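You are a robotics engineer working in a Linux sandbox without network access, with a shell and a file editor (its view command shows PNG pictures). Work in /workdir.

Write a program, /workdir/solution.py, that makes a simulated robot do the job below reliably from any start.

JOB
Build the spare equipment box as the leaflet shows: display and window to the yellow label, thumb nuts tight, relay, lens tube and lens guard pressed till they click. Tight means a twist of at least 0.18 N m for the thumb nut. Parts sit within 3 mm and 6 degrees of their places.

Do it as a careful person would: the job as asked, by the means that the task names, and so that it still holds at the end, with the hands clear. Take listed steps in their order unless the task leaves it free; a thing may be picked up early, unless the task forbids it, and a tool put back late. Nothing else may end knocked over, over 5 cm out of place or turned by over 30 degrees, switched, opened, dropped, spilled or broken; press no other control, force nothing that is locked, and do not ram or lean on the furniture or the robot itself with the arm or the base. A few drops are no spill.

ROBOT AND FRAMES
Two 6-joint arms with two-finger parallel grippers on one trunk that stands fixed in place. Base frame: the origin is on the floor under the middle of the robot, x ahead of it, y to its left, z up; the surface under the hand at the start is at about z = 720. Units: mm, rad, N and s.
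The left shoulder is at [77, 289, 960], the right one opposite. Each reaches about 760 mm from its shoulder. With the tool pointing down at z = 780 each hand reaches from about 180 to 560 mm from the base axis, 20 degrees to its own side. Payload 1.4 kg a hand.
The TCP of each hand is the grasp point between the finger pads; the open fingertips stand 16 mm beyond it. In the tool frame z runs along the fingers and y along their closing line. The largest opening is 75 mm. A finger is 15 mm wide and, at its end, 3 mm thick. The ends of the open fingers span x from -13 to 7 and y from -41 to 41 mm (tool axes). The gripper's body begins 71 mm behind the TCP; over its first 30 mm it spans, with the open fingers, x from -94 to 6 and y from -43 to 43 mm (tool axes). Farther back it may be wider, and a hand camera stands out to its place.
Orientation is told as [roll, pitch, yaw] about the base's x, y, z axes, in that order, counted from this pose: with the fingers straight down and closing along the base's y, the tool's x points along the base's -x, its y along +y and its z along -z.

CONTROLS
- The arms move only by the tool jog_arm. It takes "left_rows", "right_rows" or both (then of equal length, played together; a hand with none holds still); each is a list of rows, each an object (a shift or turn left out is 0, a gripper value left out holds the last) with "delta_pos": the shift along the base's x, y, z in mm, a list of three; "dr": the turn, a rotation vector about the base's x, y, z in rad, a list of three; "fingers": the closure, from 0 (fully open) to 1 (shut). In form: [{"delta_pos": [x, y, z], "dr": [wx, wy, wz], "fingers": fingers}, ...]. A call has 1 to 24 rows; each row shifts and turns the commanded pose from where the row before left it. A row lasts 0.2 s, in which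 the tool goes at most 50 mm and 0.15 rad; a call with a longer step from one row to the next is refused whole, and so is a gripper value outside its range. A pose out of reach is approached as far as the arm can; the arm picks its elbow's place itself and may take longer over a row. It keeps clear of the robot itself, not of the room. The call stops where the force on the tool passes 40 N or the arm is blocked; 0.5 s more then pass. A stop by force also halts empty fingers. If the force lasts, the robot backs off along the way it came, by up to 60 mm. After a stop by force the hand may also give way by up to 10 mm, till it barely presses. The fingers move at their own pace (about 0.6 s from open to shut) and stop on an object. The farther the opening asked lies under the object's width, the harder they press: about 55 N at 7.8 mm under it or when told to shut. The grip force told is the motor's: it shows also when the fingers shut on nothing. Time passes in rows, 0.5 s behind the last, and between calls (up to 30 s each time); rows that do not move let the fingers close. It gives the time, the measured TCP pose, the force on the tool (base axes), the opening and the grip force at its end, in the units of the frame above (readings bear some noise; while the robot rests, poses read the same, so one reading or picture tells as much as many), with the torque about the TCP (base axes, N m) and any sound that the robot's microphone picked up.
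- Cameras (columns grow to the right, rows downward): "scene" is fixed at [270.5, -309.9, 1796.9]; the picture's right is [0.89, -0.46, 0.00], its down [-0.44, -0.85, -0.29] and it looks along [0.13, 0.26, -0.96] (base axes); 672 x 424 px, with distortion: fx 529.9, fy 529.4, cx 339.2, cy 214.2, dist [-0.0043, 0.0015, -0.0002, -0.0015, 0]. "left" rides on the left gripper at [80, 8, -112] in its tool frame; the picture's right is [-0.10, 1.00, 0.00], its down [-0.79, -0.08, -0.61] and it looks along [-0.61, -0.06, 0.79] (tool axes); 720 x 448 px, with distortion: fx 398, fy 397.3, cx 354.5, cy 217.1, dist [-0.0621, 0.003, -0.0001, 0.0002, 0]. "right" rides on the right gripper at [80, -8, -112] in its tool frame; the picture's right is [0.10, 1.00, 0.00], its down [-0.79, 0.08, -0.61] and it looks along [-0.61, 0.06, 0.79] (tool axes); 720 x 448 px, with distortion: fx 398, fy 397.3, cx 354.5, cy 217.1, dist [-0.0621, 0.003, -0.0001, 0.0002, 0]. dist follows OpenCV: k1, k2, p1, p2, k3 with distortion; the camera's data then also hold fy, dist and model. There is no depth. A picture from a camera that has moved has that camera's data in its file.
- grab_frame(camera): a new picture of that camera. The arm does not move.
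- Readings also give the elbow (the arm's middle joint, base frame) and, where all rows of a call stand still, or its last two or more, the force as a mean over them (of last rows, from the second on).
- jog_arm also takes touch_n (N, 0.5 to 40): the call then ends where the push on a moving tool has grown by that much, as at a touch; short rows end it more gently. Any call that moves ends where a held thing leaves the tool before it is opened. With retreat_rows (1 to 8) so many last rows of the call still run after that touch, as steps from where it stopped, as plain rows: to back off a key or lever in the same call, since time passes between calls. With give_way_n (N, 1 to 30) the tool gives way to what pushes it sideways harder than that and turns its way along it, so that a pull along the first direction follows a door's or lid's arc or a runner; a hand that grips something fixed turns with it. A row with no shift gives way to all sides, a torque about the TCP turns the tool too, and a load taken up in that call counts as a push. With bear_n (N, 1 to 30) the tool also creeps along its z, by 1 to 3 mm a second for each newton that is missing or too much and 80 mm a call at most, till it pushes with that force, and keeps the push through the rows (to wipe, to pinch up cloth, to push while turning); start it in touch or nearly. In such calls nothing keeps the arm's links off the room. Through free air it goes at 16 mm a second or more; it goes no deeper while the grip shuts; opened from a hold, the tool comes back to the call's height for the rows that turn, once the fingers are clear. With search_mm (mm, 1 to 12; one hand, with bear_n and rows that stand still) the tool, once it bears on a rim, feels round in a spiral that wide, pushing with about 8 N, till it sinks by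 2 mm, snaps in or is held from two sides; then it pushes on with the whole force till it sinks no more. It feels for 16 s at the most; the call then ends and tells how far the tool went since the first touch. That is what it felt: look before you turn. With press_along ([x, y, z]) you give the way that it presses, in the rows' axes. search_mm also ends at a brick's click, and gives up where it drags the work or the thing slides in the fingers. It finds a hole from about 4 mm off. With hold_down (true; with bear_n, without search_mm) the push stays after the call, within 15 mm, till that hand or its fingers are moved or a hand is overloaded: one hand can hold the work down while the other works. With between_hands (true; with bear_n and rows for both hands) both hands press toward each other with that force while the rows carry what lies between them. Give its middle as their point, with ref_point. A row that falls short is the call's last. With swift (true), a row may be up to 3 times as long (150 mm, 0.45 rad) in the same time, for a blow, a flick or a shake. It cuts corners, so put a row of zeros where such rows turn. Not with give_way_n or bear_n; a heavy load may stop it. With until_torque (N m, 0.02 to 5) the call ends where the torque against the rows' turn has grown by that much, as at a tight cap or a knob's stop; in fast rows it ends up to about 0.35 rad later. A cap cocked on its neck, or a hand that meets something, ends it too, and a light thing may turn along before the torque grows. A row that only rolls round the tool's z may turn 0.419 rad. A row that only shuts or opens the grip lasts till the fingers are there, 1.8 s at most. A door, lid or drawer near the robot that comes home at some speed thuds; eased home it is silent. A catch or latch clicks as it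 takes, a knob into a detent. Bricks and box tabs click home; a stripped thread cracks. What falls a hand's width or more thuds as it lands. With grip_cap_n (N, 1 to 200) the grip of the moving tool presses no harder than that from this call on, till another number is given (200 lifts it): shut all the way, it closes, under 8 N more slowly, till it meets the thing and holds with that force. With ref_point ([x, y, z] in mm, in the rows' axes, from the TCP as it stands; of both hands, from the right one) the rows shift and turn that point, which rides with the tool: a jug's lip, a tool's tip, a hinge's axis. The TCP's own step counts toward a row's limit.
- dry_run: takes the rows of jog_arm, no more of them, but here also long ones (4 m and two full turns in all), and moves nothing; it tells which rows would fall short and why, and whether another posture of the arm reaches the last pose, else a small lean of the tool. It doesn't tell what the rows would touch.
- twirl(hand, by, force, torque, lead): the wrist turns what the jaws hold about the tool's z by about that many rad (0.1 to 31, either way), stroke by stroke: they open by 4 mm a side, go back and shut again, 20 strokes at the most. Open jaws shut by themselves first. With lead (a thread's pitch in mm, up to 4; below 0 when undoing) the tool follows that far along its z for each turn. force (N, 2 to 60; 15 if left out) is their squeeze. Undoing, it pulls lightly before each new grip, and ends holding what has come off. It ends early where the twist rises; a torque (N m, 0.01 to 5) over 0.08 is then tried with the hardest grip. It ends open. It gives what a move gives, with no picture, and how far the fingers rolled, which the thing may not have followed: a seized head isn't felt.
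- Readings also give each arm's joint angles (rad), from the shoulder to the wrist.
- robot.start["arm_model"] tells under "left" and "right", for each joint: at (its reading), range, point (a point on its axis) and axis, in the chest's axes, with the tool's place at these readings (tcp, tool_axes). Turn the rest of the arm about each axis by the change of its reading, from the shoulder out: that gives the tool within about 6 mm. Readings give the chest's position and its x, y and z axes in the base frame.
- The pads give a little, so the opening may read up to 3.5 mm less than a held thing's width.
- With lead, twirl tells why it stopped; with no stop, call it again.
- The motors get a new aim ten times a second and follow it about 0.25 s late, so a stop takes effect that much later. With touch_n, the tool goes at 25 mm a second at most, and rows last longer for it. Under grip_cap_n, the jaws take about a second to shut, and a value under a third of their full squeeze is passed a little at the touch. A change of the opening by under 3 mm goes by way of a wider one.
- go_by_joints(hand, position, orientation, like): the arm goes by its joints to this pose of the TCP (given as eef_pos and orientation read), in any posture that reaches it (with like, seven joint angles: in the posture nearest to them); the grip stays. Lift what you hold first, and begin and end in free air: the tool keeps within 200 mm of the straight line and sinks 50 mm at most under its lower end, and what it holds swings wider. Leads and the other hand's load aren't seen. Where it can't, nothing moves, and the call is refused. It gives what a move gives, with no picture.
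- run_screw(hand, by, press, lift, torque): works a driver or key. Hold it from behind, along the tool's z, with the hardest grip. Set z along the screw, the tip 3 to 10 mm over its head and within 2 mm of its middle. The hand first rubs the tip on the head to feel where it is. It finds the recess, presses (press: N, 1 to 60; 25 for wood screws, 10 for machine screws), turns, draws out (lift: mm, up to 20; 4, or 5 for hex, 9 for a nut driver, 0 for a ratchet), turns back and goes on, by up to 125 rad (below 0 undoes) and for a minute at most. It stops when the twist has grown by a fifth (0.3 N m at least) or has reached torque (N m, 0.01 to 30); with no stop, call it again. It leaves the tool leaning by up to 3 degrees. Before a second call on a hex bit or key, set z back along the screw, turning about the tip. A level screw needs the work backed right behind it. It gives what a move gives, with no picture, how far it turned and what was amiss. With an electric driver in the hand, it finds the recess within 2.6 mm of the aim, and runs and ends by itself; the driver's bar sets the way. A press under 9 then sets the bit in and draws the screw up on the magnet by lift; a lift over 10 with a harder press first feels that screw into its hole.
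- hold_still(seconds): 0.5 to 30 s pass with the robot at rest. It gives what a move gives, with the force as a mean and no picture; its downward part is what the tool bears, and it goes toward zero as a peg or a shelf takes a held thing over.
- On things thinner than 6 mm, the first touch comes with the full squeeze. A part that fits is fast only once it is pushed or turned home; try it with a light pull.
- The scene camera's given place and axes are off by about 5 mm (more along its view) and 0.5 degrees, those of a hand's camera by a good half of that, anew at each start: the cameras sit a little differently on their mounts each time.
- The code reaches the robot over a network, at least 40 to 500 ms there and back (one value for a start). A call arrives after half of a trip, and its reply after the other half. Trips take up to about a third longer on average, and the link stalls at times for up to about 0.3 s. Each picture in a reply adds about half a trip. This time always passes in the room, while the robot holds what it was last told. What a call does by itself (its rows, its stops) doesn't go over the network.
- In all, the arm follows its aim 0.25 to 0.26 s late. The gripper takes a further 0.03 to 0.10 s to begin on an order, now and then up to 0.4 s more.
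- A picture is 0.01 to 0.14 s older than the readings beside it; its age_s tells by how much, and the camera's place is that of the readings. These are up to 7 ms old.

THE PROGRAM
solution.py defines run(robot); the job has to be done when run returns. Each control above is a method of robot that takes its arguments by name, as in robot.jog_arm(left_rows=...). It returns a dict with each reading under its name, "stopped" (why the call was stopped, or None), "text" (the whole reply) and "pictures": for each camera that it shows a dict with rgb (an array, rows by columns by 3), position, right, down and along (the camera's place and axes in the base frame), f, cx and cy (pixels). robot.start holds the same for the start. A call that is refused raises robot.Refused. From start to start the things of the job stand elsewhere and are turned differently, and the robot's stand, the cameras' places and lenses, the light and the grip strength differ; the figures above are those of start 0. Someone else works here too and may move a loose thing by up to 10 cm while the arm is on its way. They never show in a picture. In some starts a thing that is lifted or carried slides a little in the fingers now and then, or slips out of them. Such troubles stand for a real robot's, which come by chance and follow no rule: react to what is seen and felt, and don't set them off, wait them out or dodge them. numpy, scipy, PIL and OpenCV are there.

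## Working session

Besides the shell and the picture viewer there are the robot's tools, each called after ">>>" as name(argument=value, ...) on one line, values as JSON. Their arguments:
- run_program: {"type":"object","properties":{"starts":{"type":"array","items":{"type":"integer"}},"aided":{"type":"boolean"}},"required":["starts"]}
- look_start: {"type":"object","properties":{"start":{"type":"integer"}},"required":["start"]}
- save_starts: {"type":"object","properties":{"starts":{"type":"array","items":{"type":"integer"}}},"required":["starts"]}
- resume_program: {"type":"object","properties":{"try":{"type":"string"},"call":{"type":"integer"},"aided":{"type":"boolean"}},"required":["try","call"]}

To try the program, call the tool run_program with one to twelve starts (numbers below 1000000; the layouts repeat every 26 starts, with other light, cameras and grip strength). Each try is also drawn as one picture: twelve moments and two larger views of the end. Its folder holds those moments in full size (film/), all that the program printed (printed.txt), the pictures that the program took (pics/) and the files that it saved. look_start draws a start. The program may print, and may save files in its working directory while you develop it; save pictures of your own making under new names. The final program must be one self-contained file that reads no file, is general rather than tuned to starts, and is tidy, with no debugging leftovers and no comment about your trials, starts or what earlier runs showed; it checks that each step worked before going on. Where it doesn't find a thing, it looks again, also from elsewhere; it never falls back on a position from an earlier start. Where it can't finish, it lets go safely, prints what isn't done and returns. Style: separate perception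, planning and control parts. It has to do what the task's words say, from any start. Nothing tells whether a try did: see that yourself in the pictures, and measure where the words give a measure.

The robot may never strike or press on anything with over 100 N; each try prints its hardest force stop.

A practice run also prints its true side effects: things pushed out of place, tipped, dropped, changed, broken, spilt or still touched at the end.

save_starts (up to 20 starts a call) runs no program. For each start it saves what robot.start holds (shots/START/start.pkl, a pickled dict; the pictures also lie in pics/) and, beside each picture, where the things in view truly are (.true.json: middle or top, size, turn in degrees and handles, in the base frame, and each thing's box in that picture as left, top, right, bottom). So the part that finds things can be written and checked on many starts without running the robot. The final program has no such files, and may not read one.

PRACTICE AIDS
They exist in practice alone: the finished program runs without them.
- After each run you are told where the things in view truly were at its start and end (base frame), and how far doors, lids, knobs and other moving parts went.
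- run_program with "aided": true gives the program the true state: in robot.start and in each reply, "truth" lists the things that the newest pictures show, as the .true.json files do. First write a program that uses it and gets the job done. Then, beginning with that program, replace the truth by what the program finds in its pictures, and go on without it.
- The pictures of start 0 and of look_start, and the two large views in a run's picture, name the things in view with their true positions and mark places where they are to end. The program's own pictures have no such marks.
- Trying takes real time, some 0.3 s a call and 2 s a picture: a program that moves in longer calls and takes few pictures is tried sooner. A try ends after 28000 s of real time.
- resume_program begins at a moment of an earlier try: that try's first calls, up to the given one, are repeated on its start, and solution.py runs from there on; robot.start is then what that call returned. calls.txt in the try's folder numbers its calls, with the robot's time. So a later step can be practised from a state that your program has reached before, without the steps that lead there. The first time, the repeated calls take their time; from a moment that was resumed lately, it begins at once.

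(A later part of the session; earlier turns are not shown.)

>>> run_program(starts=[138,140,150,152,153,154,139,156,159,143,147], aided=true)

```text
start 138: the program ran to its end; ended at 879 s after 400 calls; force stops 0; side effects: eb gauge is still touched; picture: runs/035_start138/film.png
truly, at the start (base frame, mm): stud bracket middle [530.0, -42.0, 771.0], turned -90.0 degrees; damper middle [619.0, 88.0, 727.0], turned 91.0 degrees; spacer sleeve middle [395.0, 16.0, 743.0], turned 44.0 degrees; damper middle [392.0, -69.0, 727.0], turned -102.0 degrees; spacer sleeve middle [400.0, 270.0, 743.0], turned -139.0 degrees; damper middle [626.0, -51.0, 727.0], turned 18.0 degrees; spacer sleeve middle [468.0, 144.0, 743.0], turned 178.0 degrees; damper middle [455.0, -182.0, 727.0], turned 33.0 degrees; spacer sleeve middle [449.0, 46.0, 743.0], turned -103.0 degrees; carrier plate middle [603.0, 202.0, 727.0], turned -22.0 degrees; spare gauge middle [272.0, -303.0, 741.0], turned -82.0 degrees; backup cell middle [496.0, -167.0, 737.0], turned -57.0 degrees; drier cartridge middle [390.0, 228.0, 737.0], turned -18.0 degrees; hood middle [664.0, -298.0, 755.0], turned 7.0 degrees; thumb nut middle [674.0, -159.0, 727.0], turned 109.0 degrees; thumb nut middle [301.0, -380.0, 727.0], turned 97.0 degrees
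truly, at the end (base frame, mm): stud bracket middle [356.0, -32.0, 771.0], turned -37.0 degrees; spacer sleeve middle [376.0, 160.0, 743.0], turned 60.0 degrees; spacer sleeve middle [400.0, 270.0, 743.0], turned -139.0 degrees; spacer sleeve middle [468.0, 144.0, 743.0], turned 178.0 degrees; spacer sleeve middle [316.0, 184.0, 743.0], turned 160.0 degrees; carrier plate middle [356.0, -32.0, 762.0], turned -37.0 degrees; spare gauge middle [218.0, -497.0, 949.0], turned -52.0 degrees; backup cell middle [496.0, -167.0, 737.0], turned -57.0 degrees; drier cartridge middle [390.0, 228.0, 737.0], turned -18.0 degrees; hood middle [664.0, -298.0, 755.0], turned 7.0 degrees; thumb nut middle [674.0, -159.0, 727.0], turned 109.0 degrees; thumb nut middle [301.0, -380.0, 727.0], turned 97.0 degrees; thumb nut middle [465.0, -474.0, 727.0], turned -30.0 degrees; thumb nut middle [506.0, -285.0, 727.0], turned 40.0 degrees; lens tube middle [674.0, 58.0, 732.0], turned 14.0 degrees; relay middle [378.0, -267.0, 735.0], turned -69.0 degrees
Stopped: the gauge is out of reach. Not fitted: gauge, relay, cell, drier, tube, sleeve, sleeve, sleeve, sleeve, hood, nut, nut, nut, nut, guard.
calls 400 pics 147 cpu 168 troubles ['386:the gauge slipped from the fingers', '398:the gauge is out of reach']

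start 140: the program ran to its end; ended at 2106 s after 1054 calls; force stops 0; side effects: none; picture: runs/035_start140/film.png
truly, at the start (base frame, mm): stud bracket middle [528.0, -1.0, 771.0], turned -88.0 degrees; damper middle [361.0, 55.0, 727.0], turned 146.0 degrees; spacer sleeve middle [425.0, 31.0, 743.0], turned -162.0 degrees; damper middle [631.0, -49.0, 727.0], turned 12.0 degrees; spacer sleeve middle [439.0, 203.0, 743.0], turned 78.0 degrees; damper middle [633.0, 32.0, 727.0], turned 11.0 degrees; spacer sleeve middle [711.0, 291.0, 743.0], turned -155.0 degrees; damper middle [379.0, 218.0, 727.0], turned 91.0 degrees; spacer sleeve middle [508.0, 367.0, 743.0], turned 54.0 degrees; carrier plate middle [614.0, 224.0, 727.0], turned -96.0 degrees; spare gauge middle [329.0, -80.0, 741.0], turned 79.0 degrees; backup cell middle [426.0, -17.0, 737.0], turned 128.0 degrees; drier cartridge middle [300.0, -305.0, 737.0], turned -119.0 degrees; hood middle [561.0, -230.0, 755.0], turned 10.0 degrees; thumb nut middle [685.0, 63.0, 727.0], turned -99.0 degrees; thumb nut middle [440.0, -119.0, 727.0], turned 20.0 degrees
truly, at the end (base frame, mm): stud bracket middle [342.0, -39.0, 771.0], turned -21.0 degrees; damper middle [302.0, 18.0, 747.0], turned 138.0 degrees; damper middle [275.0, -56.0, 747.0], turned -8.0 degrees; damper middle [383.0, -98.0, 747.0], turned 97.0 degrees; damper middle [411.0, -23.0, 747.0], turned 138.0 degrees; spacer sleeve middle [274.0, -57.0, 783.0], turned 16.0 degrees; carrier plate middle [342.0, -40.0, 762.0], turned -21.0 degrees; hood middle [343.0, -41.0, 794.0], turned -21.0 degrees; thumb nut middle [382.0, -98.0, 816.0], turned 102.0 degrees; thumb nut middle [411.0, -23.0, 816.0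], turned 0.0 degrees; thumb nut middle [303.0, 19.0, 816.0], turned 53.0 degrees; thumb nut middle [274.0, -56.0, 816.0], turned 178.0 degrees; lens guard middle [333.0, -64.0, 819.0], turned -159.0 degrees; steel roller middle [594.0, 475.0, 740.0], turned 180.0 degrees; brown narrow brick middle [-170.0, -510.0, 748.0], turned -179.0 degrees
The box is built. Relay, lens tube and lens guard clicked; the nuts were tightened to 0.46, 0.38, 0.44, 0.45 N m.
calls 1054 pics 321 cpu 235 troubles ['65:the gauge is not where it was']

start 150: the program ran to its end; ended at 2036 s after 1032 calls; force stops 0; side effects: none; picture: runs/035_start150/film.png
truly, at the start (base frame, mm): stud bracket middle [509.0, -195.0, 771.0], turned 173.0 degrees; damper middle [228.0, -136.0, 727.0], turned -101.0 degrees; spacer sleeve middle [414.0, 42.0, 743.0], turned -30.0 degrees; damper middle [385.0, -49.0, 727.0], turned 80.0 degrees; spacer sleeve middle [353.0, -173.0, 743.0], turned 28.0 degrees; damper middle [583.0, -83.0, 727.0], turned -56.0 degrees; spacer sleeve middle [374.0, 40.0, 743.0], turned 171.0 degrees; damper middle [252.0, -185.0, 727.0], turned 75.0 degrees; spacer sleeve middle [648.0, 116.0, 743.0], turned -114.0 degrees; carrier plate middle [563.0, 115.0, 727.0], turned -94.0 degrees; spare gauge middle [280.0, -263.0, 741.0], turned 100.0 degrees; backup cell middle [436.0, -374.0, 737.0], turned 162.0 degrees; drier cartridge middle [383.0, -565.0, 737.0], turned -129.0 degrees; hood middle [583.0, -363.0, 755.0], turned -105.0 degrees; thumb nut middle [540.0, -25.0, 727.0], turned -131.0 degrees; thumb nut middle [476.0, -441.0, 727.0], turned 16.0 degrees
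truly, at the end (base frame, mm): stud bracket middle [328.0, -47.0, 771.0], turned 89.0 degrees; damper middle [289.0, 11.0, 747.0], turned 100.0 degrees; damper middle [370.0, 10.0, 747.0], turned -34.0 degrees; spacer sleeve middle [289.0, 12.0, 783.0], turned 159.0 degrees; spacer sleeve middle [369.0, 10.0, 783.0], turned -66.0 degrees; carrier plate middle [327.0, -48.0, 762.0], turned 89.0 degrees; hood middle [328.0, -48.0, 794.0], turned 89.0 degrees; thumb nut middle [369.0, 10.0, 816.0], turned -161.0 degrees; thumb nut middle [289.0, 12.0, 816.0], turned 42.0 degrees; thumb nut middle [367.0, -105.0, 816.0], turned -170.0 degrees; thumb nut middle [287.0, -104.0, 816.0], turned 87.0 degrees; lens tube middle [353.0, -49.0, 808.0], turned -28.0 degrees; lens guard middle [353.0, -49.0, 819.0], turned 175.0 degrees; steel roller middle [478.0, 325.0, 740.0], turned 180.0 degrees; steel roller middle [544.0, 325.0, 740.0], turned 180.0 degrees
The box is built. Relay, lens tube and lens guard clicked; the nuts were tightened to 0.44, 0.39, 0.46, 0.39 N m.
calls 1032 pics 312 cpu 201 troubles ['233:the damper is not where it was']

start 152: the program ran to its end; ended at 1941 s after 1039 calls; force stops 0; side effects: none; picture: runs/035_start152/film.png
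truly, at the start (base frame, mm): stud bracket middle [525.0, -43.0, 771.0], turned -96.0 degrees; damper middle [422.0, -52.0, 727.0], turned -82.0 degrees; spacer sleeve middle [355.0, 62.0, 743.0], turned 176.0 degrees; damper middle [469.0, 269.0, 727.0], turned -55.0 degrees; spacer sleeve middle [369.0, 142.0, 743.0], turned -21.0 degrees; damper middle [282.0, 95.0, 727.0], turned 132.0 degrees; spacer sleeve middle [441.0, 148.0, 743.0], turned -163.0 degrees; damper middle [313.0, 284.0, 727.0], turned -54.0 degrees; spacer sleeve middle [669.0, 244.0, 743.0], turned 156.0 degrees; carrier plate middle [619.0, 155.0, 727.0], turned 178.0 degrees; spare gauge middle [651.0, -241.0, 741.0], turned 72.0 degrees; backup cell middle [523.0, -303.0, 737.0], turned -78.0 degrees; drier cartridge middle [677.0, -139.0, 737.0], turned 117.0 degrees; hood middle [638.0, -470.0, 755.0], turned 11.0 degrees; thumb nut middle [654.0, -39.0, 727.0], turned -179.0 degrees; thumb nut middle [436.0, -348.0, 727.0], turned -99.0 degrees
truly, at the end (base frame, mm): stud bracket middle [346.0, -39.0, 771.0], turned -30.0 degrees; spacer sleeve middle [276.0, -45.0, 783.0], turned 168.0 degrees; damper middle [275.0, -46.0, 747.0], turned -110.0 degrees; spacer sleeve middle [377.0, -103.0, 783.0], turned 177.0 degrees; carrier plate middle [346.0, -39.0, 762.0], turned -30.0 degrees; spare gauge middle [333.0, -61.0, 781.0], turned -30.0 degrees; hood middle [346.0, -39.0, 794.0], turned -30.0 degrees; thumb nut middle [416.0, -33.0, 816.0], turned -98.0 degrees; thumb nut middle [276.0, -45.0, 816.0], turned 68.0 degrees; lens tube middle [333.0, -61.0, 808.0], turned -160.0 degrees; brick sensor middle [428.0, 580.0, 741.0], turned -90.0 degrees; drive roller middle [461.0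, 419.0, 740.0], turned 180.0 degrees; lock pin middle [430.0, 650.0, 743.0], turned -90.0 degrees; lock pin middle [430.0, 695.0, 743.0], turned -90.0 degrees; lock pin middle [430.0, 740.0, 743.0], turned -90.0 degrees; steel roller middle [528.0, 425.0, 740.0], turned 180.0 degrees
The box is built. Relay, lens tube and lens guard clicked; the nuts were tightened to 0.49, 0.37, 0.49, 0.48 N m.
calls 1039 pics 323 cpu 202 troubles []

start 153: the program ran to its end; ended at 1932 s after 973 calls; force stops 0; side effects: none; picture: runs/035_start153/film.png
truly, at the start (base frame, mm): stud bracket middle [645.0, -13.0, 771.0], turned 119.0 degrees; damper middle [376.0, -41.0, 727.0], turned -121.0 degrees; spacer sleeve middle [489.0, 293.0, 743.0], turned 72.0 degrees; damper middle [261.0, 203.0, 727.0], turned 42.0 degrees; spacer sleeve middle [464.0, 104.0, 743.0], turned 17.0 degrees; damper middle [613.0, 348.0, 727.0], turned 9.0 degrees; spacer sleeve middle [436.0, -104.0, 743.0], turned -99.0 degrees; damper middle [483.0, 230.0, 727.0], turned -19.0 degrees; spacer sleeve middle [383.0, 126.0, 743.0], turned -113.0 degrees; carrier plate middle [660.0, 209.0, 727.0], turned -119.0 degrees; spare gauge middle [337.0, -311.0, 741.0], turned -110.0 degrees; backup cell middle [460.0, -252.0, 737.0], turned 59.0 degrees; drier cartridge middle [499.0, -142.0, 737.0], turned -124.0 degrees; hood middle [648.0, -281.0, 755.0], turned -89.0 degrees; thumb nut middle [419.0, 28.0, 727.0], turned 6.0 degrees; thumb nut middle [411.0, -162.0, 727.0], turned -150.0 degrees
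truly, at the end (base frame, mm): stud bracket middle [342.0, -27.0, 771.0], turned 23.0 degrees; damper middle [273.0, -13.0, 747.0], turned -102.0 degrees; spacer sleeve middle [411.0, -41.0, 783.0], turned -77.0 degrees; spacer sleeve middle [305.0, -86.0, 783.0], turned -84.0 degrees; damper middle [304.0, -87.0, 747.0], turned -113.0 degrees; spacer sleeve middle [273.0, -13.0, 783.0], turned -81.0 degrees; carrier plate middle [342.0, -27.0, 762.0], turned 23.0 degrees; spare gauge middle [352.0, -51.0, 781.0], turned 23.0 degrees; hood middle [342.0, -28.0, 794.0], turned 23.0 degrees; thumb nut middle [380.0, 33.0, 816.0], turned -42.0 degrees; thumb nut middle [273.0, -13.0, 816.0], turned -159.0 degrees; thumb nut middle [305.0, -86.0, 816.0], turned 96.0 degrees; thumb nut middle [411.0, -40.0, 816.0], turned -97.0 degrees; lens tube middle [352.0, -51.0, 808.0], turned -126.0 degrees; lens guard middle [352.0, -51.0, 819.0], turned 5.0 degrees; brown narrow brick middle [-125.0, -640.0, 748.0], turned 179.0 degrees
The box is built. Relay, lens tube and lens guard clicked; the nuts were tightened to 0.40, 0.40, 0.46, 0.45 N m.
calls 973 pics 299 cpu 196 troubles []

start 154: the program ran to its end; ended at 2147 s after 915 calls; force stops 0; side effects: none; picture: runs/035_start154/film.png
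truly, at the start (base frame, mm): stud bracket middle [515.0, 33.0, 771.0], turned -98.0 degrees; damper middle [371.0, 123.0, 727.0], turned 77.0 degrees; spacer sleeve middle [367.0, -69.0, 743.0], turned 175.0 degrees; damper middle [629.0, 72.0, 727.0], turned -73.0 degrees; spacer sleeve middle [412.0, 362.0, 743.0], turned 51.0 degrees; damper middle [308.0, 232.0, 727.0], turned 61.0 degrees; spacer sleeve middle [389.0, 323.0, 743.0], turned -140.0 degrees; damper middle [425.0, 245.0, 727.0], turned -48.0 degrees; spacer sleeve middle [576.0, 208.0, 743.0], turned 171.0 degrees; carrier plate middle [623.0, 292.0, 727.0], turned -8.0 degrees; spare gauge middle [569.0, -143.0, 741.0], turned 86.0 degrees; backup cell middle [549.0, -213.0, 737.0], turned -98.0 degrees; drier cartridge middle [417.0, -104.0, 737.0], turned -118.0 degrees; hood middle [676.0, -328.0, 755.0], turned 113.0 degrees; thumb nut middle [306.0, -21.0, 727.0], turned 122.0 degrees; thumb nut middle [684.0, -71.0, 727.0], turned 2.0 degrees
truly, at the end (base frame, mm): stud bracket middle [344.0, -25.0, 771.0], turned -119.0 degrees; damper middle [281.0, -57.0, 747.0], turned -126.0 degrees; spacer sleeve middle [444.0, 346.0, 726.0], turned 57.0 degrees; carrier plate middle [314.0, 533.0, 727.0], turned 42.0 degrees; drier cartridge middle [422.0, -307.0, 737.0], turned -133.0 degrees; hood middle [676.0, -328.0, 755.0], turned 113.0 degrees; thumb nut middle [684.0, -71.0, 727.0], turned 2.0 degrees; thumb nut middle [471.0, -247.0, 727.0], turned 142.0 degrees; relay middle [623.0, -24.0, 735.0], turned 0.0 degrees; lens guard middle [676.0, -135.0, 727.0], turned -117.0 degrees; drive roller middle [460.0, 469.0, 740.0], turned 180.0 degrees; brick sensor middle [429.0, 630.0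, 741.0], turned -90.0 degrees; lock pin middle [430.0, 700.0, 743.0], turned -90.0 degrees; steel roller middle [528.0, 475.0, 740.0], turned 180.0 degrees; lock pin middle [430.0, 745.0, 743.0], turned -90.0 degrees; lock pin middle [430.0, 790.0, 743.0], turned -90.0 degrees
Stopped: the plate is not to be found. Not fitted: plate, gauge, relay, cell, drier, tube, sleeve, sleeve, sleeve, sleeve, hood, nut, nut, nut, nut, guard.
calls 915 pics 418 cpu 502 troubles ['264:the plate slipped from the fingers', '574:the plate is not to be found', '642:the plate is not to be found', '710:the plate is not to be found', '778:the plate is not to be found', '846:the plate is not to be found', '914:the plate is not to be found']

start 139: the program ran to its end; ended at 814 s after 554 calls; force stops 0; side effects: none; picture: runs/035_start139/film.png
truly, at the start (base frame, mm): stud bracket middle [562.0, -135.0, 771.0], turned -88.0 degrees; damper middle [471.0, -77.0, 727.0], turned 51.0 degrees; spacer sleeve middle [789.0, 160.0, 743.0], turned 22.0 degrees; damper middle [523.0, 58.0, 727.0], turned 17.0 degrees; spacer sleeve middle [322.0, 46.0, 743.0], turned -54.0 degrees; damper middle [411.0, -68.0, 727.0], turned 21.0 degrees; spacer sleeve middle [447.0, 121.0, 743.0], turned -13.0 degrees; damper middle [478.0, -15.0, 727.0], turned -98.0 degrees; spacer sleeve middle [502.0, 96.0, 743.0], turned -60.0 degrees; carrier plate middle [678.0, 71.0, 727.0], turned -58.0 degrees; spare gauge middle [604.0, -312.0, 741.0], turned 105.0 degrees; backup cell middle [689.0, -54.0, 737.0], turned 45.0 degrees; drier cartridge middle [368.0, 116.0, 737.0], turned -121.0 degrees; hood middle [377.0, -197.0, 755.0], turned 103.0 degrees; thumb nut middle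 [666.0, -159.0, 727.0], turned -120.0 degrees; thumb nut middle [421.0, -502.0, 727.0], turned 58.0 degrees
truly, at the end (base frame, mm): stud bracket middle [428.0, -169.0, 771.0], turned -41.0 degrees; damper middle [359.0, -161.0, 747.0], turned -59.0 degrees; spacer sleeve middle [412.0, -101.0, 783.0], turned -19.0 degrees; spacer sleeve middle [359.0, -161.0, 783.0], turned -36.0 degrees; carrier plate middle [429.0, -169.0, 762.0], turned -42.0 degrees; spare gauge middle [412.0, -189.0, 781.0], turned -42.0 degrees; backup cell middle [450.0, -150.0, 777.0], turned 104.0 degrees; hood middle [349.0, -380.0, 755.0], turned 74.0 degrees; thumb nut middle [666.0, -159.0, 727.0], turned -120.0 degrees; thumb nut middle [470.0, -451.0, 727.0], turned 67.0 degrees; thumb nut middle [479.0, -532.0, 727.0], turned 139.0 degrees; thumb nut middle [455.0, -349.0, 727.0], turned 16.0 degrees; lens tube middle [412.0, -189.0, 808.0], turned 10.0 degrees; relay middle [425.0, -127.0, 776.0], turned 138.0 degrees; lens guard middle [361.0, -23.0, 727.0], turned -166.0 degrees; lock pin middle [480.0, 550.0, 743.0], turned -90.0 degrees
Stopped: the sleeve is out of reach. Not fitted: sleeve, hood, nut, nut, nut, nut, guard.
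calls 554 pics 220 cpu 168 troubles ['553:the sleeve is out of reach']

start 156: the program ran to its end; ended at 1835 s after 1014 calls; force stops 0; side effects: none; picture: runs/035_start156/film.png
truly, at the start (base frame, mm): stud bracket middle [516.0, -27.0, 771.0], turned -75.0 degrees; damper middle [579.0, 290.0, 727.0], turned -71.0 degrees; spacer sleeve middle [633.0, -17.0, 743.0], turned -149.0 degrees; damper middle [448.0, 194.0, 727.0], turned 136.0 degrees; spacer sleeve middle [355.0, 119.0, 743.0], turned 65.0 degrees; damper middle [682.0, 62.0, 727.0], turned 154.0 degrees; spacer sleeve middle [408.0, -55.0, 743.0], turned 110.0 degrees; damper middle [622.0, 44.0, 727.0], turned -6.0 degrees; spacer sleeve middle [377.0, 79.0, 743.0], turned -165.0 degrees; carrier plate middle [648.0, 182.0, 727.0], turned -84.0 degrees; spare gauge middle [345.0, -188.0, 741.0], turned -112.0 degrees; backup cell middle [341.0, -322.0, 737.0], turned 29.0 degrees; drier cartridge middle [339.0, 18.0, 737.0], turned -12.0 degrees; hood middle [632.0, -400.0, 755.0], turned 7.0 degrees; thumb nut middle [648.0, -169.0, 727.0], turned 39.0 degrees; thumb nut middle [504.0, -313.0, 727.0], turned 85.0 degrees
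truly, at the end (base frame, mm): stud bracket middle [344.0, -19.0, 771.0], turned -28.0 degrees; spacer sleeve middle [377.0, -81.0, 783.0], turned -141.0 degrees; spacer sleeve middle [312.0, 44.0, 783.0], turned 67.0 degrees; spacer sleeve middle [415.0, -11.0, 783.0], turned -141.0 degrees; carrier plate middle [345.0, -20.0, 762.0], turned -28.0 degrees; spare gauge middle [332.0, -42.0, 781.0], turned -29.0 degrees; backup cell middle [361.0, 4.0, 777.0], turned 77.0 degrees; drier cartridge middle [387.0, -10.0, 777.0], turned -65.0 degrees; thumb nut middle [377.0, -82.0, 816.0], turned 12.0 degrees; thumb nut middle [312.0, 43.0, 816.0], turned -46.0 degrees; relay middle [332.0, 21.0, 776.0], turned 151.0 degrees; drive roller middle [461.0, 419.0, 740.0], turned 180.0 degrees; steel roller middle [528.0, 425.0, 740.0], turned 180.0 degrees
The box is built. Relay, lens tube and lens guard clicked; the nuts were tightened to 0.45, 0.38, 0.44, 0.37 N m.
calls 1014 pics 314 cpu 207 troubles []

start 159: the program ran to its end; ended at 2027 s after 1093 calls; force stops 0; side effects: none; picture: runs/035_start159/film.png
truly, at the start (base frame, mm): stud bracket middle [616.0, -40.0, 771.0], turned 175.0 degrees; damper middle [421.0, 238.0, 727.0], turned -160.0 degrees; spacer sleeve middle [470.0, 228.0, 743.0], turned -67.0 degrees; damper middle [467.0, 345.0, 727.0], turned -25.0 degrees; spacer sleeve middle [644.0, 46.0, 743.0], turned 24.0 degrees; damper middle [474.0, 73.0, 727.0], turned 108.0 degrees; spacer sleeve middle [632.0, 128.0, 743.0], turned 47.0 degrees; damper middle [522.0, 102.0, 727.0], turned -115.0 degrees; spacer sleeve middle [358.0, 146.0, 743.0], turned 145.0 degrees; carrier plate middle [694.0, 234.0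, 727.0], turned -96.0 degrees; spare gauge middle [551.0, -169.0, 741.0], turned -16.0 degrees; backup cell middle [337.0, 44.0, 737.0], turned -61.0 degrees; drier cartridge middle [581.0, 49.0, 737.0], turned 37.0 degrees; hood middle [668.0, -211.0, 755.0], turned -93.0 degrees; thumb nut middle [309.0, -236.0, 727.0], turned -17.0 degrees; thumb nut middle [462.0, -336.0, 727.0], turned -100.0 degrees
truly, at the end (base frame, mm): stud bracket middle [337.0, -1.0, 771.0], turned -152.0 degrees; damper middle [369.0, 61.0, 747.0], turned -175.0 degrees; spacer sleeve middle [407.0, -10.0, 783.0], turned -156.0 degrees; carrier plate middle [337.0, -2.0, 762.0], turned -152.0 degrees; spare gauge middle [325.0, 21.0, 781.0], turned -152.0 degrees; hood middle [337.0, -1.0, 794.0], turned -152.0 degrees; thumb nut middle [305.0, -64.0, 816.0], turned -31.0 degrees; thumb nut middle [267.0, 6.0, 816.0], turned -86.0 degrees; thumb nut middle [407.0, -9.0, 816.0], turned 57.0 degrees; thumb nut middle [369.0, 61.0, 816.0], turned -102.0 degrees; lens tube middle [325.0, 21.0, 808.0], turned -85.0 degrees; lens guard middle [325.0, 21.0, 819.0], turned -151.0 degrees; drive roller middle [511.0, 469.0, 740.0], turned 180.0 degrees; brown narrow brick middle [-120.0, -510.0, 748.0], turned -179.0 degrees; brown narrow brick middle [-108.0, -380.0, 748.0], turned 178.0 degrees; steel roller middle [578.0, 475.0, 740.0], turned 180.0 degrees
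The box is built. Relay, lens tube and lens guard clicked; the nuts were tightened to 0.48, 0.38, 0.45, 0.44 N m.
calls 1093 pics 338 cpu 219 troubles ['101:the guard is not where it was']

start 143: the program ran to its end; ended at 2072 s after 1052 calls; force stops 0; side effects: none; picture: runs/035_start143/film.png
truly, at the start (base frame, mm): stud bracket middle [556.0, -75.0, 771.0], turned -85.0 degrees; damper middle [347.0, 263.0, 727.0], turned -51.0 degrees; spacer sleeve middle [361.0, 140.0, 743.0], turned 67.0 degrees; damper middle [378.0, 14.0, 727.0], turned 3.0 degrees; spacer sleeve middle [714.0, 28.0, 743.0], turned -10.0 degrees; damper middle [595.0, 70.0, 727.0], turned 110.0 degrees; spacer sleeve middle [732.0, 77.0, 743.0], turned -10.0 degrees; damper middle [483.0, 128.0, 727.0], turned 159.0 degrees; spacer sleeve middle [449.0, -40.0, 743.0], turned -88.0 degrees; carrier plate middle [632.0, 179.0, 727.0], turned -96.0 degrees; spare gauge middle [726.0, -78.0, 741.0], turned -120.0 degrees; backup cell middle [370.0, -112.0, 737.0], turned -59.0 degrees; drier cartridge middle [461.0, -212.0, 737.0], turned 49.0 degrees; hood middle [561.0, -281.0, 755.0], turned -82.0 degrees; thumb nut middle [287.0, -325.0, 727.0], turned -58.0 degrees; thumb nut middle [425.0, -458.0, 727.0], turned -23.0 degrees
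truly, at the end (base frame, mm): stud bracket middle [321.0, -29.0, 771.0], turned -166.0 degrees; damper middle [368.0, 24.0, 747.0], turned -86.0 degrees; spacer sleeve middle [388.0, -54.0, 783.0], turned 123.0 degrees; spacer sleeve middle [367.0, 24.0, 783.0], turned -92.0 degrees; damper middle [255.0, -4.0, 747.0], turned 86.0 degrees; spacer sleeve middle [256.0, -5.0, 783.0], turned -94.0 degrees; spacer sleeve middle [275.0, -82.0, 783.0], turned -111.0 degrees; carrier plate middle [320.0, -28.0, 762.0], turned -166.0 degrees; spare gauge middle [314.0, -3.0, 781.0], turned -167.0 degrees; backup cell middle [324.0, -58.0, 777.0], turned -3.0 degrees; drier cartridge middle [296.0, -65.0, 777.0], turned 6.0 degrees; hood middle [322.0, -29.0, 794.0], turned -166.0 degrees; thumb nut middle [387.0, -54.0, 816.0], turned -61.0 degrees; thumb nut middle [275.0, -82.0, 816.0], turned 3.0 degrees; thumb nut middle [368.0, 24.0, 816.0], turned 24.0 degrees; thumb nut middle [255.0, -4.0, 816.0], turned -171.0 degrees
The box is built. Relay, lens tube and lens guard clicked; the nuts were tightened to 0.44, 0.51, 0.39, 0.47 N m.
calls 1052 pics 323 cpu 204 troubles []

start 147: the program ran to its end; ended at 2021 s after 1085 calls; force stops 0; side effects: none; picture: runs/035_start147/film.png
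truly, at the start (base frame, mm): stud bracket middle [632.0, -134.0, 771.0], turned -75.0 degrees; damper middle [694.0, 188.0, 727.0], turned 96.0 degrees; spacer sleeve middle [394.0, -125.0, 743.0], turned -60.0 degrees; damper middle [439.0, -25.0, 727.0], turned 57.0 degrees; spacer sleeve middle [344.0, 245.0, 743.0], turned -12.0 degrees; damper middle [519.0, -157.0, 727.0], turned 90.0 degrees; spacer sleeve middle [348.0, 50.0, 743.0], turned -139.0 degrees; damper middle [363.0, -219.0, 727.0], turned -19.0 degrees; spacer sleeve middle [522.0, -54.0, 743.0], turned 158.0 degrees; carrier plate middle [656.0, 77.0, 727.0], turned -94.0 degrees; spare gauge middle [408.0, -359.0, 741.0], turned -96.0 degrees; backup cell middle [357.0, -270.0, 737.0], turned 162.0 degrees; drier cartridge middle [536.0, 6.0, 737.0], turned -170.0 degrees; hood middle [575.0, -457.0, 755.0], turned -157.0 degrees; thumb nut middle [495.0, -229.0, 727.0], turned 148.0 degrees; thumb nut middle [336.0, -462.0, 727.0], turned -178.0 degrees
truly, at the end (base frame, mm): stud bracket middle [439.0, -225.0, 771.0], turned -43.0 degrees; damper middle [453.0, -295.0, 747.0], turned 20.0 degrees; spacer sleeve middle [508.0, -237.0, 783.0], turned -139.0 degrees; damper middle [424.0, -157.0, 747.0], turned 90.0 degrees; damper middle [369.0, -215.0, 747.0], turned -1.0 degrees; spacer sleeve middle [424.0, -157.0, 783.0], turned -110.0 degrees; damper middle [509.0, -237.0, 747.0], turned -69.0 degrees; spacer sleeve middle [369.0, -215.0, 783.0], turned -125.0 degrees; carrier plate middle [439.0, -226.0, 762.0], turned -43.0 degrees; spare gauge middle [421.0, -245.0, 781.0], turned -43.0 degrees; backup cell middle [461.0, -207.0, 777.0], turned -130.0 degrees; hood middle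 [438.0, -226.0, 794.0], turned -43.0 degrees; thumb nut middle [508.0, -236.0, 816.0], turned 75.0 degrees; thumb nut middle [454.0, -294.0, 816.0], turned 165.0 degrees; thumb nut middle [424.0, -157.0, 816.0], turned -47.0 degrees; thumb nut middle [369.0, -215.0, 816.0], turned -50.0 degrees
The box is built. Relay, lens tube and lens guard clicked; the nuts were tightened to 0.40, 0.38, 0.41, 0.51 N m.
calls 1085 pics 344 cpu 228 troubles []
```

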